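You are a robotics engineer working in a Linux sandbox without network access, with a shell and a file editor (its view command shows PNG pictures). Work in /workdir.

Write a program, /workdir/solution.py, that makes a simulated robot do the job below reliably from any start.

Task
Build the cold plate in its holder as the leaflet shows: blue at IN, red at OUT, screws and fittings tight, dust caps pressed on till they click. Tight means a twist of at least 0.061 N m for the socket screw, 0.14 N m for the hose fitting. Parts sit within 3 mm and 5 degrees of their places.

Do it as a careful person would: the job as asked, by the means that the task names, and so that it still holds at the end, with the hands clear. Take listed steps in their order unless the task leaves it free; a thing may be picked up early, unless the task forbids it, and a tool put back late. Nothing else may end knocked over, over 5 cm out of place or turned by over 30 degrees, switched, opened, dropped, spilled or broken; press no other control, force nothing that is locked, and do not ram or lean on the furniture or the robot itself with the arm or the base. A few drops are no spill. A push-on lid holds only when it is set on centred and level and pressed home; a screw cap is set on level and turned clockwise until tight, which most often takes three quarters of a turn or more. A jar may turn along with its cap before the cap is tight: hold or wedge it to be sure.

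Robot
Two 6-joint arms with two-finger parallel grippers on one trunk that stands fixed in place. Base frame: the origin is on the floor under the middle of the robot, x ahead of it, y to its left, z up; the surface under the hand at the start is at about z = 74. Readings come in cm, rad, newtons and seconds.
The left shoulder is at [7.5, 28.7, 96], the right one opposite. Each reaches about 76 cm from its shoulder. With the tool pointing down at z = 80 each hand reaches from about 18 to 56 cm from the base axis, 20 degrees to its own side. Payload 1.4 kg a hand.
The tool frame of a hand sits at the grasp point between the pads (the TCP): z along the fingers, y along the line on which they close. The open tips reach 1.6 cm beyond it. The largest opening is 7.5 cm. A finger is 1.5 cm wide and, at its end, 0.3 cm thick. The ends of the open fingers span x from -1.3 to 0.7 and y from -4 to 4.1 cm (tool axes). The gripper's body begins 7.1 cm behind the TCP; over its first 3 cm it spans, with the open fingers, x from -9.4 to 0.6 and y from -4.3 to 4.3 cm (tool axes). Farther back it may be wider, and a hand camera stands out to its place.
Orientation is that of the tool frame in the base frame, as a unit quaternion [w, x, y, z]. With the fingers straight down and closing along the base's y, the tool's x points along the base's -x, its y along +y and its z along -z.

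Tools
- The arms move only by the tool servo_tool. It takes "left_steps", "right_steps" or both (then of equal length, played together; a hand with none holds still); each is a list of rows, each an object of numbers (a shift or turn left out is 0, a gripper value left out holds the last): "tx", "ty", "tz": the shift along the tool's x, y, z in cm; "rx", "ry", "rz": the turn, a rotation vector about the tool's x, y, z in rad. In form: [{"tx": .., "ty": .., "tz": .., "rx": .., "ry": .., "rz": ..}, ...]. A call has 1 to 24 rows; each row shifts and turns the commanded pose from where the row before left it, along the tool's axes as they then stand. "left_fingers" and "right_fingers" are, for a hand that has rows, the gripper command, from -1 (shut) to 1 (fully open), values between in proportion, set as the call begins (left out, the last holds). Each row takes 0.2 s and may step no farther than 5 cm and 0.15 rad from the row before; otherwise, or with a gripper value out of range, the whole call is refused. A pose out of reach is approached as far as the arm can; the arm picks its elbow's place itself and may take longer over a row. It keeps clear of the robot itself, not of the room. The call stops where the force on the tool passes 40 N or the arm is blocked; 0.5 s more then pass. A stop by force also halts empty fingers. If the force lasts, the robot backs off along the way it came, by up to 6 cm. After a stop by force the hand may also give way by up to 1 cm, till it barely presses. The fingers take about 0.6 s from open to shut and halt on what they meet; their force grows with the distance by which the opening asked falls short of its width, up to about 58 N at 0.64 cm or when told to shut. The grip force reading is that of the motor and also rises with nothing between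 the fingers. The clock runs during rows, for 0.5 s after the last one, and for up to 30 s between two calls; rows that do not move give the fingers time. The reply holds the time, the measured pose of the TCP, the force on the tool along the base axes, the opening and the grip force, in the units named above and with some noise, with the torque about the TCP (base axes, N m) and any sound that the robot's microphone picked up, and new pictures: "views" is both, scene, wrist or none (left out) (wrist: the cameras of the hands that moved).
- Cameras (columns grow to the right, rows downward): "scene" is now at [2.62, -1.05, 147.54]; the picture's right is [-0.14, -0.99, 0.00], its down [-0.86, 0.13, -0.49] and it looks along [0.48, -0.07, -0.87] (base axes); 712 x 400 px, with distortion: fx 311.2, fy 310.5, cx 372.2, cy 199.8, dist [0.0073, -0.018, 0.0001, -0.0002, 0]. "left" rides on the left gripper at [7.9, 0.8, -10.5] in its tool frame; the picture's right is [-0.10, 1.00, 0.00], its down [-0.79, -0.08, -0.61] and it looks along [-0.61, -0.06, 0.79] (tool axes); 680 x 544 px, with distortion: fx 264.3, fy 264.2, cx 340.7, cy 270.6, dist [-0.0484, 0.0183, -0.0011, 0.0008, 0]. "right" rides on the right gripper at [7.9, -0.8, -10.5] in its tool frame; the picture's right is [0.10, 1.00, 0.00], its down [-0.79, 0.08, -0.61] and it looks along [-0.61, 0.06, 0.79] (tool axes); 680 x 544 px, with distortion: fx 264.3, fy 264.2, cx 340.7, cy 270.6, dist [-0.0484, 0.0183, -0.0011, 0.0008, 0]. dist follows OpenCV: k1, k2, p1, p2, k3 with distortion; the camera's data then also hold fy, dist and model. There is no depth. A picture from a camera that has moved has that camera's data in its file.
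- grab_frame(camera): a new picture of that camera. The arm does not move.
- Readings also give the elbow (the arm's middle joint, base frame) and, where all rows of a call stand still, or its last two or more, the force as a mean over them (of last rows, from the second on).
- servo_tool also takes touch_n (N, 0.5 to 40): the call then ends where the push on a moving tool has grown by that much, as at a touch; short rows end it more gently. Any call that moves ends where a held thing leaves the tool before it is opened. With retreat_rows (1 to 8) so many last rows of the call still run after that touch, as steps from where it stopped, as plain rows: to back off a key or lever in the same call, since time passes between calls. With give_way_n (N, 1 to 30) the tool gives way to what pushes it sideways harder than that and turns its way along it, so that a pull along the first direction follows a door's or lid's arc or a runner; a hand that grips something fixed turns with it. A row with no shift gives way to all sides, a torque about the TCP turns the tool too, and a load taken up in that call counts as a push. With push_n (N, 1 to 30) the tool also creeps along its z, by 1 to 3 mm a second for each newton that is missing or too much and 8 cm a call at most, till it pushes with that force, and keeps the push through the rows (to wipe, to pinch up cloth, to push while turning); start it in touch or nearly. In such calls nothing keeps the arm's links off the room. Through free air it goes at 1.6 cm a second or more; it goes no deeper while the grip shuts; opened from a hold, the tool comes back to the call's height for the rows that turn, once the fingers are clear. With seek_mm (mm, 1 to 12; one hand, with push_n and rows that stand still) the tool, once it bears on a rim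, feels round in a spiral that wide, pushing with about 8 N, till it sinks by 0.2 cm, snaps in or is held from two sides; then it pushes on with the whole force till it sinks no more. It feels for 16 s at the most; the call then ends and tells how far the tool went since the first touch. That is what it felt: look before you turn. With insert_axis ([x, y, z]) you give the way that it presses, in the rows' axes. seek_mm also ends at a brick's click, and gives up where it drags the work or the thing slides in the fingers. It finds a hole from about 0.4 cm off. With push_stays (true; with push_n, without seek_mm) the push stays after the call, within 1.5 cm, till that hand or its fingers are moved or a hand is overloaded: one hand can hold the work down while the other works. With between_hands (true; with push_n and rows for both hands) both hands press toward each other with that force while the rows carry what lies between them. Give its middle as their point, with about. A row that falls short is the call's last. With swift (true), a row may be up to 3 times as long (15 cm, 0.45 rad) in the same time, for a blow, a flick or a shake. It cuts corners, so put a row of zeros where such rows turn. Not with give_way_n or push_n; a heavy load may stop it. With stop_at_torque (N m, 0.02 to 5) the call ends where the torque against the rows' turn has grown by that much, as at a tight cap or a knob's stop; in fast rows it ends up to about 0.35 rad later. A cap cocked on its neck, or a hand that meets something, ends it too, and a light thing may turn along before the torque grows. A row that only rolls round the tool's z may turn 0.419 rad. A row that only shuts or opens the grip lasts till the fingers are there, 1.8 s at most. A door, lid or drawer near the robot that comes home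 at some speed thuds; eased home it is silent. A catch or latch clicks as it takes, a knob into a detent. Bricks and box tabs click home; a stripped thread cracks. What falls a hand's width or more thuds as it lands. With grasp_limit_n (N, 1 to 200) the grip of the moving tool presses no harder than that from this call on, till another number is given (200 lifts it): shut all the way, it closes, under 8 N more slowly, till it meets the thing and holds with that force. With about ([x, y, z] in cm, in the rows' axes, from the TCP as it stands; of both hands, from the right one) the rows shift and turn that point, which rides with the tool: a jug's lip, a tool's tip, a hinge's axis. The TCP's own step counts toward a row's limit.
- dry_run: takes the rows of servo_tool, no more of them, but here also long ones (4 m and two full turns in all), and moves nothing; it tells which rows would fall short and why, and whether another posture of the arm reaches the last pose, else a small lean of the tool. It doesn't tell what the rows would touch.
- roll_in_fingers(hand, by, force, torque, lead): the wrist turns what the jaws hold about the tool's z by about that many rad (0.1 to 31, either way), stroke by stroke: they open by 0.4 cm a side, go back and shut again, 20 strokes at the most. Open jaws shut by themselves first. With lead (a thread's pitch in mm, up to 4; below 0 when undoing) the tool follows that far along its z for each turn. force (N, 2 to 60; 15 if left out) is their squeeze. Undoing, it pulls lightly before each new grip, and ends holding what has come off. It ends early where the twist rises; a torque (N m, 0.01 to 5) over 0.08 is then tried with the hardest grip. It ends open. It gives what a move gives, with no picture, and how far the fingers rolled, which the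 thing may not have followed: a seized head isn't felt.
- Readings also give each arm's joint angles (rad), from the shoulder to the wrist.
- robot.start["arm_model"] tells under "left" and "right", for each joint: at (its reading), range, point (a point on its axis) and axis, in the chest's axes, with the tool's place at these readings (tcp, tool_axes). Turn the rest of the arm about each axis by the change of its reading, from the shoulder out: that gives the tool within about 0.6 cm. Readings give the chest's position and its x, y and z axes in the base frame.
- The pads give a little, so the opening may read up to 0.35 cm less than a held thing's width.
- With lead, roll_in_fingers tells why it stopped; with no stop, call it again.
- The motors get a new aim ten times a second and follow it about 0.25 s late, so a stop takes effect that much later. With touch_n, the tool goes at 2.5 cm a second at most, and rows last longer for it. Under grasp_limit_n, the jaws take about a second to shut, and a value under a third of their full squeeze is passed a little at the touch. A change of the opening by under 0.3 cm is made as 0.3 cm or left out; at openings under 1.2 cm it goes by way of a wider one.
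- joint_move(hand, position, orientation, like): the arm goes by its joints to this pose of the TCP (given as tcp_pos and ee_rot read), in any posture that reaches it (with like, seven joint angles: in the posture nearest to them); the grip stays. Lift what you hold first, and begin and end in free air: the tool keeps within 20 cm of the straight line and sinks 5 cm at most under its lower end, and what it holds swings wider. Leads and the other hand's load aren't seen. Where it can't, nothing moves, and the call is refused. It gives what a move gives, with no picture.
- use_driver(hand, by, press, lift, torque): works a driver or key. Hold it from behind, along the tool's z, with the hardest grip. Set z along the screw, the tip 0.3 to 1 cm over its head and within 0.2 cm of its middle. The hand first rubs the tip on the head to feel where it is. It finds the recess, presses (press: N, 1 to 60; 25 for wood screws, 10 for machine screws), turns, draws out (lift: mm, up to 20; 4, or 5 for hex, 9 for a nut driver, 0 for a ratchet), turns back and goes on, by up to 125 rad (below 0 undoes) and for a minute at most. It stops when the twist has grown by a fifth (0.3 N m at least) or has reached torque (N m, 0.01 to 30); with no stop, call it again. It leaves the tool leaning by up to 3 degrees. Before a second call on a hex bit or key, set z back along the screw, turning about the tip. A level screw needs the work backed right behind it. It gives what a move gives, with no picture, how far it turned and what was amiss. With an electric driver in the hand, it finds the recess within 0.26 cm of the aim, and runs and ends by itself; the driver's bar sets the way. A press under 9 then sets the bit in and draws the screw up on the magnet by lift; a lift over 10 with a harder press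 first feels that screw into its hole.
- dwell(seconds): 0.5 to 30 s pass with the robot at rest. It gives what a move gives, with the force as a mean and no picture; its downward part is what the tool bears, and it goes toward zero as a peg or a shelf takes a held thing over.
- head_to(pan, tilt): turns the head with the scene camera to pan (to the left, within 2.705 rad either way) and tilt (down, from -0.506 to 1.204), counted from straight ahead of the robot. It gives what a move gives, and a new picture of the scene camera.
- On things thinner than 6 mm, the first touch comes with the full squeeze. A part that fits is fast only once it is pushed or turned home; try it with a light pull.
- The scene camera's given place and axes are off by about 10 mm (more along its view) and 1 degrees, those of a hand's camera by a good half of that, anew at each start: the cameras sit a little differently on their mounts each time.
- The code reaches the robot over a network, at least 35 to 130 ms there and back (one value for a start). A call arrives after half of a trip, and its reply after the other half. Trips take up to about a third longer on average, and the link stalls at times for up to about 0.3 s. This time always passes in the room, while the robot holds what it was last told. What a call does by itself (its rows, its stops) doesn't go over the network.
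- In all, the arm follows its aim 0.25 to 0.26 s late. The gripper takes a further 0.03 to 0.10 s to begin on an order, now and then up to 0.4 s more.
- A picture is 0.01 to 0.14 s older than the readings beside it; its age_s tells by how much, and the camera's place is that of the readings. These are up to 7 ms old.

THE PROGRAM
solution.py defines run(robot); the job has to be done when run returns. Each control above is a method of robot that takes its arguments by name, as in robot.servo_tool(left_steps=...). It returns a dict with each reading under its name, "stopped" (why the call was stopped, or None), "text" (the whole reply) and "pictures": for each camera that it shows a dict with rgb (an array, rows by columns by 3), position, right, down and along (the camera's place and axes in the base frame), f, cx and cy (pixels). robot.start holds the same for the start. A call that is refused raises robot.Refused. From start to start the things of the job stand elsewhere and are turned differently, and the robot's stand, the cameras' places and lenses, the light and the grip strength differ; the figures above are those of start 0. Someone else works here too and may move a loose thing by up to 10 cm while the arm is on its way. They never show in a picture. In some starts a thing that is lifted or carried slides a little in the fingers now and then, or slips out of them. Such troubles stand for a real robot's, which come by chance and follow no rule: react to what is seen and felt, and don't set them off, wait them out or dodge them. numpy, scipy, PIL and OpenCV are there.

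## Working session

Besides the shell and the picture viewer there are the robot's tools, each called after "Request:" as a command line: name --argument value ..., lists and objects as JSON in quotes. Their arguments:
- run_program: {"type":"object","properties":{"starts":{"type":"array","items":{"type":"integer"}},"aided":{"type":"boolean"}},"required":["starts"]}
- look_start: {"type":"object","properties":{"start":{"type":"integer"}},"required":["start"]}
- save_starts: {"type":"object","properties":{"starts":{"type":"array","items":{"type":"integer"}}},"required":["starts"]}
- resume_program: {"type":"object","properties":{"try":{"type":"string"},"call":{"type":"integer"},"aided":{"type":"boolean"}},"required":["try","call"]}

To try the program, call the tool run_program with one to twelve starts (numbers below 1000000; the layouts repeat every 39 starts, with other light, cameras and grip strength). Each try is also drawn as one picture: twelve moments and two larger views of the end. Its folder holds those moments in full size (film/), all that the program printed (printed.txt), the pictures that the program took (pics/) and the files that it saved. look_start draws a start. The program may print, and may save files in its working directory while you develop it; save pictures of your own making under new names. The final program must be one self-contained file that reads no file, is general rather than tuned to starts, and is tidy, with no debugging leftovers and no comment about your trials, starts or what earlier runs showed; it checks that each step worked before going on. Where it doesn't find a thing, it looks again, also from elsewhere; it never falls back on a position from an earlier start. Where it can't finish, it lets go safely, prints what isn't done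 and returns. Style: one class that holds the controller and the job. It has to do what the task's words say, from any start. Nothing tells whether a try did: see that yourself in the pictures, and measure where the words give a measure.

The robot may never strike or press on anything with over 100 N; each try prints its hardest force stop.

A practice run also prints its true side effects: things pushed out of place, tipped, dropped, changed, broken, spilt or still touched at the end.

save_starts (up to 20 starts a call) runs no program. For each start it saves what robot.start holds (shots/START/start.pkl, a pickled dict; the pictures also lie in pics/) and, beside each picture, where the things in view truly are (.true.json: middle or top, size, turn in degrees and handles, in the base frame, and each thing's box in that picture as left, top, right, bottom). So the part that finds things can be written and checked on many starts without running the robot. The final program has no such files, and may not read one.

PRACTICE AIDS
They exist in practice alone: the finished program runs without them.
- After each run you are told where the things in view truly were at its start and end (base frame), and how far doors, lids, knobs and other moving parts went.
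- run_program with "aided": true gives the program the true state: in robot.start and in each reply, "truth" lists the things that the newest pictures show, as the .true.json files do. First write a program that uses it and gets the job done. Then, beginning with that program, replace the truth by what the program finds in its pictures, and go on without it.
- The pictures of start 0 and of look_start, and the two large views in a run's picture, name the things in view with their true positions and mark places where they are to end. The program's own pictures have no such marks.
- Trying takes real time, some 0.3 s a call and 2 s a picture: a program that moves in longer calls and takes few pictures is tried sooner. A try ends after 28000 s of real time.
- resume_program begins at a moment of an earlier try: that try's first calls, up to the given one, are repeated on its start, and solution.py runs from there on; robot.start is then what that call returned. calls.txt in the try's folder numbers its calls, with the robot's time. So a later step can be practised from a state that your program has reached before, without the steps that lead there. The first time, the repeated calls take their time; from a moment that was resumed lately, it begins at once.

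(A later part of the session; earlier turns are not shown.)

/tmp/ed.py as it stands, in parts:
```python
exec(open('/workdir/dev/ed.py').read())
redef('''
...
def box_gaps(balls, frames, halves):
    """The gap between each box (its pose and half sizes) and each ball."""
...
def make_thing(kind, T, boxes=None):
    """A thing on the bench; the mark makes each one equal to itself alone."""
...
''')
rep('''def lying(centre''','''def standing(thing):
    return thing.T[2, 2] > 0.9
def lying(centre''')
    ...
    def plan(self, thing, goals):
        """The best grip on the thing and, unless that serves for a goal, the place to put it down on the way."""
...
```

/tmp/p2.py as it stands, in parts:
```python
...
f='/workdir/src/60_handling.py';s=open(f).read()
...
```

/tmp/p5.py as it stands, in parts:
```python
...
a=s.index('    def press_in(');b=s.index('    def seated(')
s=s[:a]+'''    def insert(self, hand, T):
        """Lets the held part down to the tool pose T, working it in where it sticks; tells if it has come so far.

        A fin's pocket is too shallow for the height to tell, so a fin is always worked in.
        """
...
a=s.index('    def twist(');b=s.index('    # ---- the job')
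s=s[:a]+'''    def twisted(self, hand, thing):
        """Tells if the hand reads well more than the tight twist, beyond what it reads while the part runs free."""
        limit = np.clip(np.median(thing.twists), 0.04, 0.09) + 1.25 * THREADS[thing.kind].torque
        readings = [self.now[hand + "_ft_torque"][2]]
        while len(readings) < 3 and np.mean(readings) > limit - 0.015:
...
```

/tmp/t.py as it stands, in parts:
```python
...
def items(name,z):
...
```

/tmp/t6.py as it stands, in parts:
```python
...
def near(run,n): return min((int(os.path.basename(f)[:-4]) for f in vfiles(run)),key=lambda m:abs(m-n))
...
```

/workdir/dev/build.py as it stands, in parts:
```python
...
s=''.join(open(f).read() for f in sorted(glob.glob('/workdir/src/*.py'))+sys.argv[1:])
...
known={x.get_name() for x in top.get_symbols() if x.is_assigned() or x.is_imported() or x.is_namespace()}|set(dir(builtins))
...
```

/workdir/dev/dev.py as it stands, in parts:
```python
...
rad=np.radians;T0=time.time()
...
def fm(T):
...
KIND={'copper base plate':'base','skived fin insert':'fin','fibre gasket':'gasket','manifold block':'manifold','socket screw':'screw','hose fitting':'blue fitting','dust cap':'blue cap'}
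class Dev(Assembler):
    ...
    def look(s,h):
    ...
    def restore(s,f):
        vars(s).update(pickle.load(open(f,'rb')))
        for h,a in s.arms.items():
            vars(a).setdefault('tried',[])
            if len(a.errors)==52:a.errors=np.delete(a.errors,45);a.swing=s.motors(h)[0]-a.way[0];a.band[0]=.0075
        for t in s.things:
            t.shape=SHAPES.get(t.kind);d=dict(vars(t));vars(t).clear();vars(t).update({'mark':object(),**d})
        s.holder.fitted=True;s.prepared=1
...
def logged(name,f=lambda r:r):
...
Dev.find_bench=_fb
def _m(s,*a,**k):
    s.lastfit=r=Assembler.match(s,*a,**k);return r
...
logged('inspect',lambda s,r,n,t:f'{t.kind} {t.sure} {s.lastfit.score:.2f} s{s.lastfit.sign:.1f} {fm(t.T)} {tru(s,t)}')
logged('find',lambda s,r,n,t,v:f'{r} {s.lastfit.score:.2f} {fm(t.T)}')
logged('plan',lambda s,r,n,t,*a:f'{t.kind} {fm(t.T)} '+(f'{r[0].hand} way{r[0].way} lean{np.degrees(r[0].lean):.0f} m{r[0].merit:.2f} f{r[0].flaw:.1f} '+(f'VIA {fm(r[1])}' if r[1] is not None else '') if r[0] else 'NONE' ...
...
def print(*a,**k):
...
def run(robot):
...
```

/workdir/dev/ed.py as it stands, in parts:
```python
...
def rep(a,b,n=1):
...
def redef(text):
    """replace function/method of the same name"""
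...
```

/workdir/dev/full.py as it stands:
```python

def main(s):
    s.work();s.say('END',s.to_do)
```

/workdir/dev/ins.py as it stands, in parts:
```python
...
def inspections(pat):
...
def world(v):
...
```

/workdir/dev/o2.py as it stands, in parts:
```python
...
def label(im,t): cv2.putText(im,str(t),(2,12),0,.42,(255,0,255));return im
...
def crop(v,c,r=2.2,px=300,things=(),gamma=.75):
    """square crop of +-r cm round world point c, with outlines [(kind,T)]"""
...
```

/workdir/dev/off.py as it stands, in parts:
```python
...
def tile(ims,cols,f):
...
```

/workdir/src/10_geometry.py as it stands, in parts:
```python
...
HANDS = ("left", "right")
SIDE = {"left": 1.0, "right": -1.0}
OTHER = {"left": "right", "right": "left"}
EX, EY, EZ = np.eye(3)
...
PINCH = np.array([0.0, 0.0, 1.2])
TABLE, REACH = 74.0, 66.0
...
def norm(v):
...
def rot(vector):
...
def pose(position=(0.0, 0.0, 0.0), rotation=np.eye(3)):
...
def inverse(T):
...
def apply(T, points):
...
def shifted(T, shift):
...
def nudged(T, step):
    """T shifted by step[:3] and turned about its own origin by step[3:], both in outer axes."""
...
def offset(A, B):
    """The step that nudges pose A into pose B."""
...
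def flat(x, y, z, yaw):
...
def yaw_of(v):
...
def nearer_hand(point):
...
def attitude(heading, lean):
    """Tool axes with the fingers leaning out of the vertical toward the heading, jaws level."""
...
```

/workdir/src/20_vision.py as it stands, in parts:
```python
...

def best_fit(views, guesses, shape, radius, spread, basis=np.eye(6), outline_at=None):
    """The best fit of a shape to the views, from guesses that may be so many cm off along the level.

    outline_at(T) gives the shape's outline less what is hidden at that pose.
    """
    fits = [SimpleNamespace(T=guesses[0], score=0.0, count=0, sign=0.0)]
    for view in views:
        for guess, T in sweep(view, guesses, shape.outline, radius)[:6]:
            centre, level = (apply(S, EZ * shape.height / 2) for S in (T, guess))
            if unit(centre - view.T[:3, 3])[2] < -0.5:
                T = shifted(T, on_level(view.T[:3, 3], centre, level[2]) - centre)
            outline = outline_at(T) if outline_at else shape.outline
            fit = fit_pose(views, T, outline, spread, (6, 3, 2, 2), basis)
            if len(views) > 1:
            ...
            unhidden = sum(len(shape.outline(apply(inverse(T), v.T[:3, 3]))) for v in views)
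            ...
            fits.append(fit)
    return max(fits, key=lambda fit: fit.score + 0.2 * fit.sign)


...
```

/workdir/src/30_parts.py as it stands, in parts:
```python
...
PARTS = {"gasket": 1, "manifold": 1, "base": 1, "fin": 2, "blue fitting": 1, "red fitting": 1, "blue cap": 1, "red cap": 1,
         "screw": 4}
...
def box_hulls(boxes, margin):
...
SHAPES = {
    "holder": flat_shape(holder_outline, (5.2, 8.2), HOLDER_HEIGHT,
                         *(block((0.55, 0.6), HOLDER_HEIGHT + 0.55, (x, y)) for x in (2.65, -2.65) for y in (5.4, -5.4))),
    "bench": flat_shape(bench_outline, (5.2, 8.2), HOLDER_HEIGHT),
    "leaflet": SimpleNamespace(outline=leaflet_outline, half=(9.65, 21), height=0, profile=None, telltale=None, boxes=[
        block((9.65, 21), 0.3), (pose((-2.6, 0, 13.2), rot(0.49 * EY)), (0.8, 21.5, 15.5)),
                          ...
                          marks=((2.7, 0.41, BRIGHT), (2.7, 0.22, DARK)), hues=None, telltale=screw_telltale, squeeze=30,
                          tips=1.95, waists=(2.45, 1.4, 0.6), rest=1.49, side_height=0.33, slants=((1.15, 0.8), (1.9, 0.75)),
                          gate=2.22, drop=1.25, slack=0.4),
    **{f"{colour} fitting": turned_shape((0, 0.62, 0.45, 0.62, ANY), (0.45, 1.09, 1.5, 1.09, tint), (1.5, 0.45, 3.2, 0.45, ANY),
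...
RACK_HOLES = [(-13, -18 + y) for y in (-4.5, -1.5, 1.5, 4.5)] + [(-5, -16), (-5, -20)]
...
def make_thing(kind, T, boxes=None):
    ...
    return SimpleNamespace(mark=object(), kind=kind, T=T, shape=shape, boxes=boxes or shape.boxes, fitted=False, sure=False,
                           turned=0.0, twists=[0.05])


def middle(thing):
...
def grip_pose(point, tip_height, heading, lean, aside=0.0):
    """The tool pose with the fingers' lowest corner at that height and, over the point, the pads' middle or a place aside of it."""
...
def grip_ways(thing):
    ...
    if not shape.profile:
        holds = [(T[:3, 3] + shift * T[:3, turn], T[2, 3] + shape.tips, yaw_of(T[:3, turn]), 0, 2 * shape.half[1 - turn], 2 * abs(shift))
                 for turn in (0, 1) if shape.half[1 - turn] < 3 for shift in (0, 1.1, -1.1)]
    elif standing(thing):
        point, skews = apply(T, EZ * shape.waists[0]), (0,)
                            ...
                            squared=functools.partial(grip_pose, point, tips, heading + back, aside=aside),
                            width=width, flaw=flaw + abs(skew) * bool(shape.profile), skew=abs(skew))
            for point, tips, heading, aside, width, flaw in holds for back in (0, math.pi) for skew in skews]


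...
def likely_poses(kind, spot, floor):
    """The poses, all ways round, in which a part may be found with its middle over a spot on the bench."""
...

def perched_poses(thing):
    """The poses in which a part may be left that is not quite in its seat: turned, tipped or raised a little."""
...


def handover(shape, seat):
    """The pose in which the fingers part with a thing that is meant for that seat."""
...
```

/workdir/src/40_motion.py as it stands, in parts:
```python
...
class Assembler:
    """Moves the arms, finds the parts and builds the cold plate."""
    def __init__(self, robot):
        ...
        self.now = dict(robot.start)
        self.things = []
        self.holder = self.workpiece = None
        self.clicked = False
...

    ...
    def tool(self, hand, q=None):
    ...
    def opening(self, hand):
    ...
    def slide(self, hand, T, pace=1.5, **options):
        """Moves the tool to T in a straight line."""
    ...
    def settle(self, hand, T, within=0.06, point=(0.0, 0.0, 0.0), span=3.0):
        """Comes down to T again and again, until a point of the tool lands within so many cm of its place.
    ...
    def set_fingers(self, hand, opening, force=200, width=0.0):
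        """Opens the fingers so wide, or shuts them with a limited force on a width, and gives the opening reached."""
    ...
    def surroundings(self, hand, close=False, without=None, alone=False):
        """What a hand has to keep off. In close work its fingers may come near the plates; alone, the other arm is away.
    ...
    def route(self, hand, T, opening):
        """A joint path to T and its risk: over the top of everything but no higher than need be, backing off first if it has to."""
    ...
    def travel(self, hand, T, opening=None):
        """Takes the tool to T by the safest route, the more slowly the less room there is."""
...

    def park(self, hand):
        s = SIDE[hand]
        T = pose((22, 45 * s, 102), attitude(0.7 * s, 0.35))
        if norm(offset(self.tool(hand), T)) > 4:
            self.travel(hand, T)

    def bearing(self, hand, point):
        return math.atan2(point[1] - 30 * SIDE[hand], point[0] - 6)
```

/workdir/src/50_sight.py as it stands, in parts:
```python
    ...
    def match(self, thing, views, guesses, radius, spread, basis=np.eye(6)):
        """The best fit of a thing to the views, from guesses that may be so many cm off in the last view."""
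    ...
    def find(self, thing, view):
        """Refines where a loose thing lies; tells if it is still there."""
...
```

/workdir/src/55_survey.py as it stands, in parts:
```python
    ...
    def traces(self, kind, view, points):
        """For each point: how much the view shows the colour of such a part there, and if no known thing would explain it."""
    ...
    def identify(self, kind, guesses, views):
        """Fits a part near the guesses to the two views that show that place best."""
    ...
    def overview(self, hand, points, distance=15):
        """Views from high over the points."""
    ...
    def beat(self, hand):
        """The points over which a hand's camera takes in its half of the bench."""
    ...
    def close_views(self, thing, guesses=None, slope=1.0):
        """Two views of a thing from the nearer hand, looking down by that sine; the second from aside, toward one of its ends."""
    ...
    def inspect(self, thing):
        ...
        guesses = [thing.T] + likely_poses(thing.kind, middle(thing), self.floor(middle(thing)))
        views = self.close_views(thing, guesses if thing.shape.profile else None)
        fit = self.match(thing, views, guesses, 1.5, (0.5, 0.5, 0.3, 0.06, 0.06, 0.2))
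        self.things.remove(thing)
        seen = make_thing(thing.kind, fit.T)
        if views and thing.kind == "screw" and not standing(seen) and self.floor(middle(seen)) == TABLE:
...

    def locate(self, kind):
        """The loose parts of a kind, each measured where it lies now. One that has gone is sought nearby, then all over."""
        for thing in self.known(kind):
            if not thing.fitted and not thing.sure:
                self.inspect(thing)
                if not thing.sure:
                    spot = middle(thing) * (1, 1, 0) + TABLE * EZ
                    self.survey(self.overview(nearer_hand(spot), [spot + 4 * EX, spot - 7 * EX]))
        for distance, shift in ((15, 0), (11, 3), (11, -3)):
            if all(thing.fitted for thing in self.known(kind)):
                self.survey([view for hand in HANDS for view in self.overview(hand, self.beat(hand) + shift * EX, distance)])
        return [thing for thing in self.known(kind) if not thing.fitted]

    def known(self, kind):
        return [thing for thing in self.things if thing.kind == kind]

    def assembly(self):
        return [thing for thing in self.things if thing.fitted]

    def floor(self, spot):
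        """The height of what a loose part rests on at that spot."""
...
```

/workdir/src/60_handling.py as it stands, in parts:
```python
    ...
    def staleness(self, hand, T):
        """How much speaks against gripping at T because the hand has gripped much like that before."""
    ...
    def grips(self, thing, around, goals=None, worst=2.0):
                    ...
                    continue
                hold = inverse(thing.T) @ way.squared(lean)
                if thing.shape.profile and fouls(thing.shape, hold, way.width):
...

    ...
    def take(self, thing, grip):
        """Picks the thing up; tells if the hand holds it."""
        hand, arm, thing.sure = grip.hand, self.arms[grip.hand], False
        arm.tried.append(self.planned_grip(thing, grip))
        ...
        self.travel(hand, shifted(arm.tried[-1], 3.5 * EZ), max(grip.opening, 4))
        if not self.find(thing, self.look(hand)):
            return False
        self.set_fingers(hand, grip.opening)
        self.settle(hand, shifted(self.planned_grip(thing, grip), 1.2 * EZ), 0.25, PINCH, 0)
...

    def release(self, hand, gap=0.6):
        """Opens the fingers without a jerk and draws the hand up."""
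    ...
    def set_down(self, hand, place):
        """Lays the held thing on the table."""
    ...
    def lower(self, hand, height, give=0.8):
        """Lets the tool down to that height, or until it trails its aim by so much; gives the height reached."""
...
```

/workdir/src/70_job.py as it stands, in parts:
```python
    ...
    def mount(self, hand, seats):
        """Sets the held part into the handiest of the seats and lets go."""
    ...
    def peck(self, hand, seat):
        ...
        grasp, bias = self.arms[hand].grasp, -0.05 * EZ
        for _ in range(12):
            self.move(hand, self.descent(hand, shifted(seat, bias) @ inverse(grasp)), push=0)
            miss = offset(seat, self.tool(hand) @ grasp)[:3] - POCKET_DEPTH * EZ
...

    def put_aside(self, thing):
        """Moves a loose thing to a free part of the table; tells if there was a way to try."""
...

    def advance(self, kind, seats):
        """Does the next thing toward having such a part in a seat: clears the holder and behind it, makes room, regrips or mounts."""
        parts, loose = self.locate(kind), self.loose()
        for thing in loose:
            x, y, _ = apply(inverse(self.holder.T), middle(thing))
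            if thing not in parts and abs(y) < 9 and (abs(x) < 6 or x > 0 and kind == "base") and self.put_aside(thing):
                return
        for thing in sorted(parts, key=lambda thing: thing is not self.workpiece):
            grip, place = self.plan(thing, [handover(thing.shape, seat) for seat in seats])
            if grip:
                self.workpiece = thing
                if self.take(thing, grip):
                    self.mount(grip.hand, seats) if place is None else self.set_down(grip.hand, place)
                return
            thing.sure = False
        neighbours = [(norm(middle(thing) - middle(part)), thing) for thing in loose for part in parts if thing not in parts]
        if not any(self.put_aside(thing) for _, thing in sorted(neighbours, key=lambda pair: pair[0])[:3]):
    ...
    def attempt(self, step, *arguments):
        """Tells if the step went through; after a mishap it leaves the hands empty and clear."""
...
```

```bash
cd /workdir && cp -r src /tmp/src_bak8 && cat > /tmp/e1.py <<'E'
exec(open('/workdir/dev/ed.py').read())
rep("side_height=0.33, slants=((1.15, 0.8), (1.9, 0.75)),\n                          gate=2.22,","side_height=0.33, gate=2.22,")
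rep('''def perched_poses(thing):''','''def awkward_poses(kind, spot, floor):
    """The poses, all ways round, of a part that leans on something or has sunk into it."""
    shape = SHAPES[kind]
    tips = np.outer(np.arange(1, 9), EY * math.pi / 8) if shape.profile else np.kron(np.c_[[0.15, 0.3, 0.45]], (EX, EY))
    poses = [pose(0 * EZ, rot(tip)) @ pose(-EZ * shape.height / 2) for tip in tips]
    return [flat(*spot[:2], floor - sunk - body(make_thing(kind, T))[:, 2].min(), turn) @ T
            for T in poses for sunk in (0, 0.5) for turn in np.arange(0, 6.28, 0.2095 if shape.profile else 0.131)]


def perched_poses(thing):''')
rep('''def standing(thing):''','''def body(thing):
    """Points all through a thing."""
    return apply(thing.T, np.vstack(box_hulls(thing.boxes, 0)))


def standing(thing):''')
rep("turned=0.0, twists=[0.05])","tries=0, turned=0.0, twists=[0.05])")
rep('''        holds = [(T[:3, 3] + shift * T[:3, turn], T[2, 3] + shape.tips, yaw_of(T[:3, turn]), 0, 2 * shape.half[1 - turn], 2 * abs(shift))
                 for turn in (0, 1) if shape.half[1 - turn] < 3 for shift in (0, 1.1, -1.1)]
''','''        holds = [(T[:3, 3] + shift * T[:3, k], T[2, 3] + shift * T[2, k] - half * abs(T[2, 1 - k]) + shape.tips,
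                  yaw_of(T[:3, k]), 0, 2 * half, 2 * abs(shift) + 0.3 * (T[2, 2] < 0.995))
                 for k, half in enumerate(shape.half[::-1]) if half < 3 for shift in (0, 1.1, -1.1)]
''')
rep('''                            width=width, flaw=flaw + abs(skew)''','''                            frame=T if shape.profile else flat(*T[:2, 3], tips - shape.tips, yaw_of(T[:3, 0])),
                            width=width, flaw=flaw + abs(skew)''')
rep("hold = inverse(thing.T) @ way.squared(lean)","hold = inverse(way.frame) @ way.squared(lean)")
rep("    return max(fits, key=lambda fit: fit.score + 0.2 * fit.sign)","    return max(fits, key=credit)")
rep('''def best_fit(views,''','''def credit(fit):
    """How much speaks for a fit: its edges, and the sign that tells which way round the part is."""
    return fit.score + 0.2 * fit.sign


def best_fit(views,''')
redef('''
    def park(self, hand):
        """Takes a hand out to its side; where the other one bars the way, that goes first."""
        places = {h: pose((22, 45 * SIDE[h], 102), attitude(0.7 * SIDE[h], 0.35)) for h in HANDS}
        if norm(offset(self.tool(hand), places[hand])) > 4:
            if not self.route(hand, places[hand], self.opening(hand))[0]:
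                self.travel(OTHER[hand], places[OTHER[hand]])
            self.travel(hand, places[hand])
''')
rep("        self.things = []\n","        self.things, self.nudged = [], []\n")
redef('''
    def survey(self, views, nooks=()):
        """Looks in the views for every part that is not accounted for, and makes sure of each from near.

        Nooks are spots at which a part may lie though its colour does not give it away.
        """
        for kind, count in PARTS.items():
            if len(self.known(kind)) >= count:
                continue
            spots = self.spots(kind, views) + [(0.1, spot) for spot in nooks]
            places = [(evidence, likely_poses(kind, spot, self.floor(spot))) for evidence, spot in spots]
            if kind == "screw":
                places += [(0.25, [self.holder.T @ pose((x, y, 0.35))]) for x, y in RACK_HOLES]
            fits = [self.identify(kind, guesses, views) for _, guesses in places]
            for fit, (evidence, _) in zip(fits, places):
                fit.score += 1.5 * min(evidence - 0.3, 0) * (kind != "manifold") + 0.1 * fit.sign
            for fit in sorted(fits, key=lambda fit: -fit.score)[:2 * count + 2]:
                if fit.score > 0.2 and len(self.known(kind)) < count:
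                    self.things.append(make_thing(kind, fit.T))
                    self.inspect(self.things[-1])

    def comb(self):
        """Looks for parts that have fallen onto the holder or onto what stands in it."""
        T = self.holder.T
        views = self.overview(nearer_hand(T[:3, 3]), apply(T, [(-2, 5, 2), (-2, -5, 2)]), 8)
        self.survey(views, apply(T, list(itertools.product(np.arange(-5, 6, 2), np.arange(-8, 9, 2), [0]))) if views else ())
''')
redef('''
    def examine(self, thing, views, guesses):
        """The best fit of a loose thing to close views; an awkward pose has to fit clearly better than the guesses."""
        spread = (0.5, 0.5, 0.3, 0.06, 0.06, 0.2)
        fit = self.match(thing, views, guesses, 1.5, spread)
        if credit(fit) < 0.68:
            odd = self.match(thing, views, awkward_poses(thing.kind, middle(thing), self.floor(middle(thing))), 1.5, spread)
            fit = odd if odd.score > 0.55 and credit(odd) > credit(fit) + 0.1 else fit
        seen = make_thing(thing.kind, fit.T)
        if views and thing.kind == "screw" and not standing(seen) and self.floor(middle(seen)) == TABLE:
            fit.score *= min(5 * max(np.mean(np.multiply(*self.traces("screw", view, body(seen)))) for view in views), 1.4)
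        return fit

    def inspect(self, thing):
        """Measures how a loose thing lies, and forgets it if it is not there. What has not given way to a nudge is doubted."""
        guesses = [thing.T] + likely_poses(thing.kind, middle(thing), self.floor(middle(thing)))
        fit = self.examine(thing, self.close_views(thing, guesses if thing.shape.profile else None), guesses)
        self.things.remove(thing)
        centre = middle(make_thing(thing.kind, fit.T))
        enough = 0.68 if any(norm(centre - spot) < 0.4 for spot in self.nudged) else 0.45
        if fit.score > enough and all(norm(centre - middle(t)) > 0.7 for t in self.things
                                      if t.shape and (t.kind == thing.kind or not t.fitted)):
            thing.T, thing.sure = fit.T, True
            self.things.append(thing)
''')
redef('''
    def locate(self, kind):
        """The loose parts of a kind, each measured where it lies now. One that has gone is sought nearby, then all over."""
        for thing in self.known(kind):
            if not thing.fitted and not thing.sure:
                count, spot = len(self.known(kind)), middle(thing) * (1, 1, 0) + TABLE * EZ
                self.inspect(thing)
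                if len(self.known(kind)) < count:
                    self.survey(self.overview(nearer_hand(spot), [spot + 4 * EX, spot - 7 * EX]))
                if len(self.known(kind)) < count and norm(spot - middle(self.holder)) < 16:
                    self.comb()
        for distance, shift in ((15, 0), (11, 3), (11, -3)):
            if all(thing.fitted for thing in self.known(kind)):
                self.survey([view for hand in HANDS for view in self.overview(hand, self.beat(hand) + shift * EX, distance)])
        if all(thing.fitted for thing in self.known(kind)):
            self.comb()
        return [thing for thing in self.known(kind) if not thing.fitted]
''')
rep('''        if not self.find(thing, self.look(hand)):
            return False
        self.set_fingers(hand, grip.opening)''','''        if not self.find(thing, self.look(hand)) and thing.tries % 2:
            return False
        self.set_fingers(hand, grip.opening)''')
rep('''        if not self.find(thing, self.look(hand)):
            return False
        T = self''','''        self.find(thing, self.look(hand))
        T = self''')
rep('''"""Picks the thing up; tells if the hand holds it."""
        hand, arm, thing.sure = grip.hand, self.arms[grip.hand], False''','''"""Picks the thing up; tells if the hand holds it. Unseen past the fingers, it is first inspected once more."""
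        hand, arm = grip.hand, self.arms[grip.hand]''')
rep('''    def release(self, hand, gap=0.6):''','''    def nudge(self, thing):
        """Pushes a thing a little way toward more room, with the shut fingertips; tells if there was a way to."""
        centre, points, options = middle(thing), body(thing), []
        for hand in HANDS:
            around = self.surroundings(hand, without=thing, alone=True)
            for course, turn, lean in itertools.product(np.arange(0, 6.2, 0.52), (-1, -0.5, 0, 0.5, 1), (-0.3, 0, 0.3, 0.6)):
                way = rot(course * EZ)[:, 0]
                start = centre + (np.min((points - centre) @ way) - 1.2) * way
                T = grip_pose(start, points[:, 2].min() + 0.2, self.bearing(hand, centre) + turn, lean)
                room = box_gaps(np.c_[centre + np.outer((1, 2, 3), way), np.zeros(3)], around.frames, around.halves).min(0)
                ease = min(self.ease(hand, shifted(T, gone * way), 0.4, around) for gone in (0, 1.2, 2.4, 3.6))
                if room.min() > 0.2 and ease > 0:
                    options.append((ease + 2 * min(room[-1], 4) - self.staleness(hand, T), hand, T, way))
        if options:
            _, hand, T, way = max(options, key=lambda option: option[0])
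            self.arms[hand].tried.append(T)
            self.park(OTHER[hand])
            self.travel(hand, shifted(T, 3.5 * EZ), 0.4)
            self.find(thing, self.look(hand))
            T = shifted(T, middle(thing) - centre)
            self.settle(hand, shifted(T, 0.3 * EZ), 0.25, PINCH, 0)
            self.lower(hand, T[2, 3] - 0.1, 0.4)
            self.slide(hand, shifted(self.tool(hand), 3.6 * way), 0.3)
            self.slide(hand, shifted(T, 3 * way + 3.5 * EZ), 1.0)
            self.nudged.append(centre)
        return bool(options)

    def release(self, hand, gap=0.6):''')
redef('''
    def put_aside(self, thing, seats=()):
        """Moves a loose thing on toward a seat, or with none to a free part of the table; tells if there was a way to try."""
        thing.sure, thing.tries = False, thing.tries + 1
        if thing.tries % 5 == 0 and self.nudge(thing):
            return True
        grip, place = self.plan(thing, [handover(thing.shape, seat) for seat in seats])
        if grip and self.take(thing, grip):
            thing.tries, self.workpiece = 0, thing if seats else self.workpiece
            self.mount(grip.hand, seats) if place is None else self.set_down(grip.hand, place)
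        return grip is not None
''')
rep("def put_aside(","def shift(")
redef('''
    def advance(self, kind, seats):
        """Does the next thing toward having such a part in a seat: clears the holder, makes room, regrips or mounts."""
        parts, loose = self.locate(kind), self.loose()
        for thing in loose:
            x, y, _ = apply(inverse(self.holder.T), middle(thing))
            if thing not in parts and abs(y) < 9 and (abs(x) < 6 or x > 0 and kind == "base") and self.shift(thing):
                return
        parts.sort(key=lambda thing: (-self.floor(middle(thing)), thing is not self.workpiece, thing.tries))
        if any(self.shift(thing, seats) for thing in parts):
            return
        gaps = [(norm(middle(thing) - middle(part)), thing) for thing in loose for part in parts if thing not in parts]
        neighbours = [thing for gap, thing in sorted(gaps, key=lambda pair: pair[0])[:3] if gap < 16]
        if not any(map(self.shift, neighbours)) and not any(map(self.nudge, parts)):
            raise RuntimeError(f"the {kind} is not to be " + ("reached" if parts else "found"))
''')
rep("        for _ in range(12):\n            self.attempt(self.advance","        for _ in range(20):\n            self.attempt(self.advance")
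rep("logged('find',","logged('nudge',lambda s,r,n,t:f'{r} {t.kind} {fm(t.T)}')\nlogged('comb',lambda s,r,n:'')\nlogged('find',")
rep("def _m(s,*a,**k):","def _ex(s,*a):\n    s.lastfit=r=Assembler.examine(s,*a);return r\nDev.examine=_ex\ndef _m(s,*a,**k):")
rep("{'mark':object(),**d}","{'mark':object(),'tries':0,**d}")
E
python /tmp/e1.py; python dev/build.py dev/dev.py dev/full.py; cat dev/o2.py; cat > /tmp/a.py <<'E'
exec(open('/workdir/dev/ins.py').read())
L=[i for i in inspections('048*') if (i.score<0.72 or i.td>0.5 or (i.kind=='screw' and abs(i.T[2,2]-.08)>.15 and i.T[2,2]<.9))]
L=L[int(sys.argv[1])::2];print(len(L))
for i in L:
    V=[load(i.run,k) for k in i.vs];s=world(V[-1])
    for t in s.things: t.fitted=t.kind=='holder' or bool(t.shape and t.kind!='leaflet' and t.T[2,2]>.9999 and norm((t.T[:3,3]-s.holder.T[:3,3])[:2])<6.5 and t.T[2,3]>74.6)
    c=apply(i.T,EZ*SHAPES[i.kind].height/2);k=[t for t in s.known(i.kind) if not t.fitted]
    if not k: continue
    t=min(k,key=lambda t:norm(middle(t)-c));t0=time.time()
    g=[t.T]*(t.kind!='screw' or abs(t.T[2,2]-.08)<.15 or t.T[2,2]>.9)+likely_poses(t.kind,middle(t),s.floor(middle(t)));fs=[]
    def m(*a,**k): fs.append(Assembler.match(s,*a,**k));fs[-1].raw=fs[-1].score;return fs[-1]
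    s.match=m;f=Assembler.examine(s,t,V,g);c=apply(f.T,EZ*t.shape.height/2)
    tr=[x for x in V[-1].truth or [] if KIND.get(x['name'],'?').split()[-1]==t.kind.split()[-1]]
    x=min(tr,key=lambda x:norm(x['centre']-c)) if tr else None
    print(i.run[9:],i.n,i.kind,i.ok,i.score,f'td{i.td:.1f} ->{f.score:.2f}',[(round(a.raw,2),round(float(a.sign),1),int(np.degrees(np.arccos(a.T[2,2].clip(-1,1))))) for a in fs],'ODD'*(f is not fs[0]),x and (x['tilt'],round(x['centre'][2]-c[2],1)),f'{time.time()-t0:.0f}s',flush=True)
E
grep -n "^def " dev/o2.py
```

```text
!! no def examine
UNDEFINED CUR in misfit
UNDEFINED CUR in print
built 2144 lines
# offline helpers v2
import sys,glob,pickle,os,time
_o=open('/workdir/dev/off.py').read()
for _f in sorted(glob.glob('/workdir/src/*.py'))+['/workdir/dev/dev.py']: globals().setdefault('_s',[]).append(open(_f).read())
exec(''.join(_s))
exec(_o[_o.index('def proj'):].replace("exec(open('/workdir/src/20_vision.py').read())",''))
def lv(f):
    d=pickle.load(open(f,'rb'));rgb=cv2.imdecode(d['png'],1)
    v=make_view(dict(rgb=rgb,f=d['f'][0],fy=d['f'][1],cx=d['c'][0],cy=d['c'][1],dist=d['dist']),d['T']);vars(v).update(d);v.rgb=rgb;v.hidden=cv2.imdecode(d['mask'],0);return v
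def vfiles(run): return sorted(glob.glob(f'/workdir/runs/{run}/v/*.pkl'),key=lambda f:(os.path.dirname(f),int(os.path.basename(f)[:-4])))
def meta(f): return pickle.load(open(f,'rb'))
def label(im,t): cv2.putText(im,str(t),(2,12),0,.42,(255,0,255));return im
def survey_files(d): return [f"{d}/v/{l.split(']')[0][1:]}.pkl" for l in open(d+'/o.txt') if 'SURVEY' in l]
def crop(v,c,r=2.2,px=300,things=(),gamma=.75):
    """square crop of +-r cm round world point c, with outlines [(kind,T)]"""
    u=project(v,np.array(c));h=r*v.f[0]/((c-v.T[:3,3])@v.T[:3,2]);sc=px/2/h
    M=np.array([[sc,0,px/2-sc*u[0]],[0,sc,px/2-sc*u[1]]]);im=cv2.warpAffine(v.rgb[...,::-1],M,(px,px),flags=cv2.INTER_CUBIC);im=(255*(im/255.)**gamma).astype(np.uint8)
    for k,T in things:
        e=SHAPES[k].outline(apply(inverse(T),v.T[:3,3]));uv=project(v,apply(T,e[:,:3]));_,s,cc,seen=measure_edges(v,T,e,2)
        good=np.zeros(len(e),int);good[seen]=1+((np.abs(s)<.8)&(cc>.04))
        for p,g in zip(uv,good): cv2.circle(im,tuple(int(x) for x in np.clip(M@np.r_[p,1],-999,999)*16),14,[(255,255,0),(255,0,255),(0,255,0)][g],-1,cv2.LINE_AA,4)
    return im
def V(run,n): return lv(f'/workdir/runs/{run}/v/{n}.pkl')
def offline(run,ck,n=None):
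    """Dev at a checkpoint, with the readings of call n"""
    import re,ast
    global CUR
    CUR=s=Dev(SimpleNamespace(start=pickle.load(open('/workdir/shots/0/start.pkl','rb'))));s.say=lambda *a:None
    s.restore(f'/workdir/runs/{run}/ck_{ck}.pkl')
    for l in open(f'/workdir/runs/{run}/t.txt'):
        if int(l[1:l.index(']')])>(n or ck):break
        for k,x in re.findall(r'\| ((?:left|right)_[^:]*): ([^|]*)',l):
            try:s.now[k]=ast.literal_eval(x.strip())
            except Exception:pass
    return s
print=_print
def show(items,kind,r=3,px=300,cols=4,near=None,f='/tmp/a.png'):
    """items: [(run,n)]; crops round the thing of that kind nearest to the tool (or near)"""
    ims=[]
    for run,n in items:
        v=V(run,n);c=apply(v.tool,PINCH) if near is None else (v.things[0][1][:3,3] if isinstance(near,str) else np.array(near))
        k,T=min([(k,T) for k,T in v.things if kind in k],key=lambda x:norm(x[1][:3,3]-c))
        ims.append(label(crop(v,apply(T,EZ*SHAPES[k].height/2),r,px,[(k,T)]),f'{run[9:]} {n}'))
    tile(ims,cols,f)
7:def lv(f):
10:def vfiles(run): return sorted(glob.glob(f'/workdir/runs/{run}/v/*.pkl'),key=lambda f:(os.path.dirname(f),int(os.path.basename(f)[:-4])))
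11:def meta(f): return pickle.load(open(f,'rb'))
12:def label(im,t): cv2.putText(im,str(t),(2,12),0,.42,(255,0,255));return im
13:def survey_files(d): return [f"{d}/v/{l.split(']')[0][1:]}.pkl" for l in open(d+'/o.txt') if 'SURVEY' in l]
14:def crop(v,c,r=2.2,px=300,things=(),gamma=.75):
23:def V(run,n): return lv(f'/workdir/runs/{run}/v/{n}.pkl')
24:def offline(run,ck,n=None):
37:def show(items,kind,r=3,px=300,cols=4,near=None,f='/tmp/a.png'):
```

```bash
cd /workdir && python - <<'E'
exec(open('/workdir/dev/ed.py').read())
s=open('/tmp/e1.py').read();a=s.index("    def examine(");b=s.index("''')",a);txt=s[a:b]
rep("    def inspect(self, thing):","    def examine(self, thing):")
redef(txt)
E
python dev/build.py dev/dev.py dev/full.py; sed -i 's/V=\[load(i.run,k) for k in i.vs\];s=world(V\[-1\])/W=[V(i.run,k) for k in i.vs];s=world(W[-1])/; s/examine(s,t,V,g)/examine(s,t,W,g)/; s/V\[-1\].truth/W[-1].truth/' /tmp/a.py; cp /tmp/a.py dev/ex.py; export OMP_NUM_THREADS=1; (timeout 500 python dev/ex.py 0 > /tmp/x0.txt 2>&1 &) ; timeout 500 python dev/ex.py 1 > /tmp/x1.txt 2>&1; sleep 5; head -1 /tmp/x0.txt; wc -l /tmp/x?.txt; cat /tmp/x0.txt /tmp/x1.txt | grep -E '\), \(|Error|File' | sort -n | cut -c1-130
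```

```text
UNDEFINED CUR in misfit
UNDEFINED CUR in print
built 2154 lines
69
  7 /tmp/x0.txt
  7 /tmp/x1.txt
 14 total
  File "/workdir/dev/ex.py", line 10, in <module>
  File "/workdir/dev/ex.py", line 10, in <module>
TypeError: can't multiply sequence by non-int of type 'numpy.bool'
TypeError: can't multiply sequence by non-int of type 'numpy.bool'
104 82 blue fitting True 0.62 td0.1 ->0.62 [(0.62, 0.0, 89), (0.61, 0.0, 91)]  (90, np.float64(0.0)) 8s
104 86 red fitting True 0.64 td0.1 ->0.64 [(0.64, 0.0, 90), (0.65, 0.0, 89)]  (90, np.float64(0.0)) 8s
```

```bash
cd /workdir && sed -i "s/g=\[t.T\]\*(t.kind/g=[t.T]*bool(t.kind/; s/round(x\['centre'\]\[2\]-c\[2\],1))/round(float(x['centre'][2]-c[2]),1))/" dev/ex.py; export OMP_NUM_THREADS=1; (timeout 500 python dev/ex.py 0 > /tmp/x0.txt 2>&1 &) ; timeout 500 python dev/ex.py 1 > /tmp/x1.txt 2>&1; sleep 20; wc -l /tmp/x?.txt; cat /tmp/x0.txt /tmp/x1.txt | grep -E 'ODD|Error|File|False|td(0\.[5-9]|[1-9])' | sort -n | cut -c1-130; grep -c '), (' /tmp/x?.txt
```

```text
   63 /tmp/x0.txt
   69 /tmp/x1.txt
  132 total
82 107 screw True 0.75 td0.5 ->0.00 [(0.51, 0.8, 85)]  (85, -0.1) 1s
82 111 screw True 0.67 td0.9 ->0.00 [(0.44, 0.6, 85), (0.56, 0.3, 134)]  (85, 0.0) 7s
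82 211 fin True 0.86 td0.5 ->0.86 [(0.86, 0.0, 1)]  (0, -0.4) 0s
82 63 manifold True 0.61 td0.8 ->0.61 [(0.61, 0.0, 0), (0.61, 0.0, 0)]  (0, -0.2) 5s
82 721 screw True 0.7 td0.6 ->0.00 [(0.51, 0.2, 85), (0.61, -0.2, 157)]  (85, 0.0) 7s
82 76 fin False 0.36 td6.5 ->0.36 [(0.36, 0.0, 0), (0.37, 0.0, 14)]  (0, -0.3) 8s
83 102 screw False 0.0 td0.1 ->0.48 [(0.48, 0.3, 0), (0.41, -0.3, 179)]  (0, -0.0) 7s
83 116 screw False 0.0 td5.5 ->0.00 [(0.77, -0.2, 85)]  (85, -1.4) 1s
83 121 screw False 0.11 td0.1 ->0.00 [(0.51, 0.4, 85), (0.53, 0.5, 136)]  (85, -0.1) 8s
83 126 screw False 0.0 td1.0 ->0.00 [(0.78, 0.5, 85)]  (85, -0.0) 1s
83 158 base True 0.68 td0.8 ->0.68 [(0.68, 0.0, 1), (0.51, 0.0, 4)]  (0, 0.8) 8s
83 179 base True 0.97 td0.6 ->0.97 [(0.97, 0.0, 0)]  (0, 0.5) 0s
83 201 base True 0.91 td0.6 ->0.91 [(0.91, 0.0, 0)]  (0, 0.4) 1s
83 224 base True 0.97 td0.7 ->0.97 [(0.97, 0.0, 0)]  (0, 0.5) 1s
83 247 base True 0.96 td0.7 ->0.96 [(0.96, 0.0, 1)]  (0, 0.4) 1s
83 268 base True 0.96 td0.7 ->0.96 [(0.96, 0.0, 0)]  (0, 0.4) 1s
83 292 base True 0.97 td0.7 ->0.97 [(0.97, 0.0, 0)]  (0, 0.5) 1s
83 317 base True 0.69 td0.6 ->0.69 [(0.69, 0.0, 1)]  (0, 0.4) 1s
83 344 base True 0.8 td0.7 ->0.80 [(0.8, 0.0, 1)]  (0, 0.4) 1s
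83 371 base True 0.97 td0.6 ->0.97 [(0.97, 0.0, 0)]  (0, 0.3) 1s
83 477 base True 0.95 td0.6 ->0.95 [(0.95, 0.0, 0)]  (0, 0.4) 1s
83 67 base True 0.91 td0.7 ->0.91 [(0.91, 0.0, 0)]  (0, 0.6) 1s
83 86 red fitting True 0.75 td0.5 ->0.75 [(0.75, 0.0, 89)]  (90, -0.4) 2s
83 98 screw True 0.73 td0.6 ->0.00 [(0.68, 0.3, 84)]  (85, -0.1) 1s
84 1350 red fitting True 0.55 td1.0 ->0.55 [(0.55, 0.0, 0), (0.5, 0.0, 22)]  (90, -0.9) 7s
84 314 fin False 0.1 td5.0 ->0.10 [(0.1, 0.0, 0), (0.11, 0.0, 25)]  (0, -0.1) 9s
84 64 manifold True 0.73 td0.5 ->0.73 [(0.73, 0.0, 1)]  (0, -0.4) 1s
84 68 base True 0.95 td0.6 ->0.95 [(0.95, 0.0, 0)]  (0, 0.5) 1s
84 750 screw True 0.63 td0.5 ->0.00 [(0.43, 0.9, 85), (0.53, 0.4, 157)]  (85, -0.0) 8s
84 767 screw True 0.62 td0.5 ->0.00 [(0.41, 0.8, 85), (0.55, 0.4, 157)]  (85, -0.0) 7s
93 106 screw True 0.7 td0.2 ->0.01 [(0.47, 0.5, 84), (0.67, 0.4, 158)] ODD (85, -0.5) 8s
93 110 screw False 0.0 td10.5 ->0.00 [(0.69, 0.1, 85)]  (85, -1.4) 1s
93 115 screw False 0.0 td50.1 ->0.00 [(0.44, 0.5, 85), (0.55, -0.0, 133)]  (85, 0.0) 10s
93 120 screw False 0.0 td0.6 ->0.00 [(0.66, 0.5, 85)]  (85, 0.1) 1s
93 362 screw True 0.9 td0.5 ->0.00 [(0.53, 0.3, 85), (0.55, -0.2, 156)]  (85, -0.1) 8s
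93 442 screw True 0.89 td0.5 ->0.00 [(0.64, 0.3, 84)]  (85, -0.4) 1s
93 586 screw True 0.75 td0.6 ->0.05 [(0.62, 0.6, 84)]  (84, -0.2) 1s
93 67 base True 0.73 td0.5 ->0.73 [(0.73, 0.0, 0)]  (0, 0.5) 1s
93 84 red fitting True 0.67 td0.5 ->0.67 [(0.67, 0.0, 89), (0.66, 0.0, 90)]  (90, -0.3) 7s
93 98 screw True 0.81 td0.6 ->0.00 [(0.5, 0.2, 85), (0.6, -0.0, 135)]  (85, 0.0) 8s
95 104 screw True 0.65 td0.5 ->0.00 [(0.46, 0.3, 85), (0.44, 0.2, 135)]  (85, 0.0) 8s
95 64 manifold True 0.65 td0.6 ->0.65 [(0.65, 0.0, 1), (0.6, 0.0, 0)]  (0, -0.6) 4s
97 120 screw False 0.0 td0.7 ->0.00 [(0.78, 0.4, 85)]  (85, 0.0) 1s
97 418 screw True 0.99 td0.6 ->0.27 [(0.67, 0.2, 85)]  (85, 0.1) 1s
104 106 screw False 0.0 td0.2 ->0.00 [(0.64, 0.6, 86)]  (85, 0.0) 1s
104 468 gasket True 0.54 td0.7 ->0.93 [(0.55, 0.0, 1), (0.93, 0.0, 16)] ODD (17, -0.0) 5s
104 493 gasket True 0.55 td0.6 ->0.93 [(0.55, 0.0, 3), (0.93, 0.0, 16)] ODD (17, -0.0) 5s
104 504 gasket True 0.55 td0.5 ->0.75 [(0.58, 0.0, 8), (0.75, 0.0, 18)] ODD (17, 0.1) 5s
114 107 screw False 0.0 td0.0 ->0.00 [(0.73, 0.5, 84)]  (84, -0.1) 1s
114 116 screw True 0.72 td0.6 ->0.00 [(0.5, 1.0, 85)]  (85, 0.0) 1s
114 65 base True 0.75 td0.7 ->0.75 [(0.75, 0.0, 1)]  (0, 0.5) 1s
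114 78 blue fitting False 0.29 td7.8 ->0.29 [(0.29, 0.0, 45), (0.32, 0.0, 67)]  (90, -0.4) 7s
114 97 red cap True 0.89 td0.7 ->0.77 [(0.77, 0.9, 90)]  (90, 0.0) 0s
119 110 screw True 0.88 td0.5 ->0.00 [(0.58, 0.7, 86)]  (85, 0.0) 1s
119 558 screw True 0.9 td0.7 ->0.00 [(0.64, 0.2, 83), (0.52, 0.0, 135)]  (85, -0.2) 7s
119 63 manifold True 0.76 td0.6 ->0.76 [(0.76, 0.0, 1)]  (0, -0.5) 1s
119 67 base True 0.95 td0.6 ->0.95 [(0.95, 0.0, 1)]  (0, 0.4) 1s
127 105 screw True 0.79 td0.7 ->0.07 [(0.54, 0.1, 85), (0.55, 0.1, 112)]  (85, -0.1) 7s
127 109 screw True 0.82 td0.7 ->0.00 [(0.57, -0.3, 85), (0.5, 0.4, 157)]  (85, -0.0) 7s
127 556 screw True 0.79 td0.7 ->0.29 [(0.54, 0.1, 85), (0.56, 0.1, 135)]  (85, -0.1) 7s
127 68 base False 0.33 td63.9 ->0.33 [(0.33, 0.0, 1), (0.34, 0.0, 7)]  (0, 0.6) 5s
145 1004 blue fitting True 0.59 td1.0 ->0.59 [(0.59, 0.0, 0), (0.52, 0.0, 21)]  (90, -0.7) 7s
145 1010 blue fitting True 0.59 td0.5 ->0.59 [(0.59, 0.0, 91), (0.5, 0.0, 45)]  (90, -0.1) 7s
145 340 screw True 0.73 td0.5 ->0.00 [(0.47, 0.6, 85), (0.56, 0.3, 136)]  (85, -0.0) 8s
145 371 screw True 0.82 td1.0 ->0.00 [(0.56, 0.1, 85), (0.58, 0.1, 112)]  (85, -0.1) 7s
145 483 screw True 0.86 td0.7 ->0.00 [(0.61, 0.7, 85)]  (85, -0.3) 1s
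145 617 screw True 0.77 td0.6 ->0.09 [(0.55, 0.4, 84), (0.54, 0.2, 157)]  (85, -0.4) 7s
145 64 manifold True 0.57 td0.6 ->0.57 [(0.57, 0.0, 1), (0.48, 0.0, 3)]  (0, -0.1) 5s
145 68 base True 0.82 td0.5 ->0.82 [(0.82, 0.0, 1)]  (0, 0.5) 1s
154 100 screw True 0.46 td8.7 ->0.11 [(0.33, 0.3, 84), (0.36, 0.1, 157)]  (85, -0.1) 8s
154 1007 blue fitting True 0.53 td1.4 ->0.53 [(0.53, 0.0, 68), (0.53, 0.0, 67)]  (92, -0.6) 5s
154 1016 blue fitting False 0.43 td1.4 ->0.45 [(0.45, 0.0, 45), (0.45, 0.0, 68)]  (92, -0.6) 9s
154 110 screw False 0.17 td8.9 ->0.17 [(0.17, 0.1, 0), (0.2, 0.1, 135)]  (85, -1.4) 8s
154 119 screw False 0.0 td0.3 ->0.00 [(0.61, 0.5, 86)]  (85, -0.0) 1s
154 319 manifold True 0.53 td0.5 ->0.53 [(0.53, 0.0, 0), (0.48, 0.0, 1)]  (0, -0.2) 5s
154 360 screw False 0.01 td8.7 ->0.19 [(0.19, 0.1, 0), (0.38, -0.1, 111)]  (85, -2.1) 8s
154 399 screw True 0.76 td0.6 ->0.00 [(0.55, 0.2, 89), (0.54, 0.2, 157)]  (85, 0.3) 8s
154 422 screw True 0.75 td0.5 ->0.67 [(0.54, 0.5, 84), (0.44, 0.4, 134)]  (85, -0.1) 8s
154 67 base True 0.95 td0.6 ->0.95 [(0.95, 0.0, 0)]  (0, 0.5) 1s
154 920 blue fitting True 0.56 td0.5 ->0.56 [(0.56, 0.0, 89), (0.56, 0.0, 89)]  (90, -0.1) 7s
/tmp/x0.txt:40
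/tmp/x1.txt:38
```

```bash
cd /workdir && python - <<'E'
exec(open('/workdir/dev/ed.py').read())
rep('''        fit = self.examine(thing, self.close_views(thing, guesses if thing.shape.profile else None), guesses)
        self.things.remove(thing)
''','''        views = self.close_views(thing, guesses if thing.shape.profile else None)
        self.things.remove(thing)
        fit = self.examine(thing, views, guesses)
''')
rep("np.outer(np.arange(1, 9), EY * math.pi / 8)","np.outer((1, 2, 3, 4, 5, 8), EY * math.pi / 8)")
E
cat > /tmp/a.py <<'E'
exec(open('/workdir/dev/ins.py').read())
ims=[]
for i in inspections('048*'):
  if (int(i.run[9:]),i.n) in [(154,1007),(154,1016),(84,1350),(145,1004),(154,920),(104,82)]:
    W=[V(i.run,k) for k in i.vs];s=world(W[-1]);c=apply(i.T,EZ*1.6)
    t=min(s.known(i.kind),key=lambda t:norm(middle(t)-c))
    x=min([x for x in W[-1].truth if 'fitting' in x['name']],key=lambda x:norm(x['centre']-c))
    g=[lying(np.array(x['centre'])+dz*EZ,a,rad(x['tilt']),3.2) for a in np.arange(0,6.28,.1) for dz in (0,.3)]
    f=Assembler.match(s,t,W,g,.7,(0.5, 0.5, 0.3, 0.02, 0.02, 0.2));print(i.run,i.n,i.score,round(f.score,2),f.count,fm(f.T),x['centre'],x['yaw'],middle(t),apply(f.T,1.6*EZ))
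    ims+=[label(crop(v,c,2.8,300,[(i.kind,f.T)]),f'{i.run[9:]} {i.n}') for v in W]
tile(ims,4,'/tmp/a.png')
E
python /tmp/a.py
```

```text
048_start104 82 0.62 0.4 205 (43.17,-16.30,75.05|y-102.6 t90.0@76) [44.3, -14.1, 75.1] 77.0 [ 43.5  -15.1   75.08] [ 43.55 -14.74  75.05]
048_start145 1004 0.59 0.54 195 (34.64,-32.21,75.45|y-103.4 t90.0@76) [35.6, -29.9, 75.1] 164.0 [ 35.05 -30.71  75.23] [ 35.03 -30.66  75.45]
048_start154 920 0.56 0.25 170 (34.86,32.76,75.48|y-91.7 t90.0@-91) [35.8, 31.2, 75.1] -44.0 [38.8  33.37 75.38] [34.83 31.16 75.48]
048_start154 1007 0.53 0.34 200 (54.79,0.41,78.35|y-1.5 t91.9@179) [53.5, 0.0, 78.2] -178.0 [54.03  4.25 88.72] [53.19  0.46 78.29]
048_start154 1016 0.43 0.28 184 (55.58,0.51,78.23|y10.9 t92.0@-169) [53.5, 0.0, 78.2] -178.0 [55.9   2.73 78.46] [54.01  0.21 78.17]
048_start84 1350 0.55 0.37 197 (36.00,-34.45,75.46|y58.5 t90.0@60) [36.6, -32.3, 75.1] 152.0 [ 36.38 -34.22  75.2 ] [ 36.79 -33.06  75.46]
```

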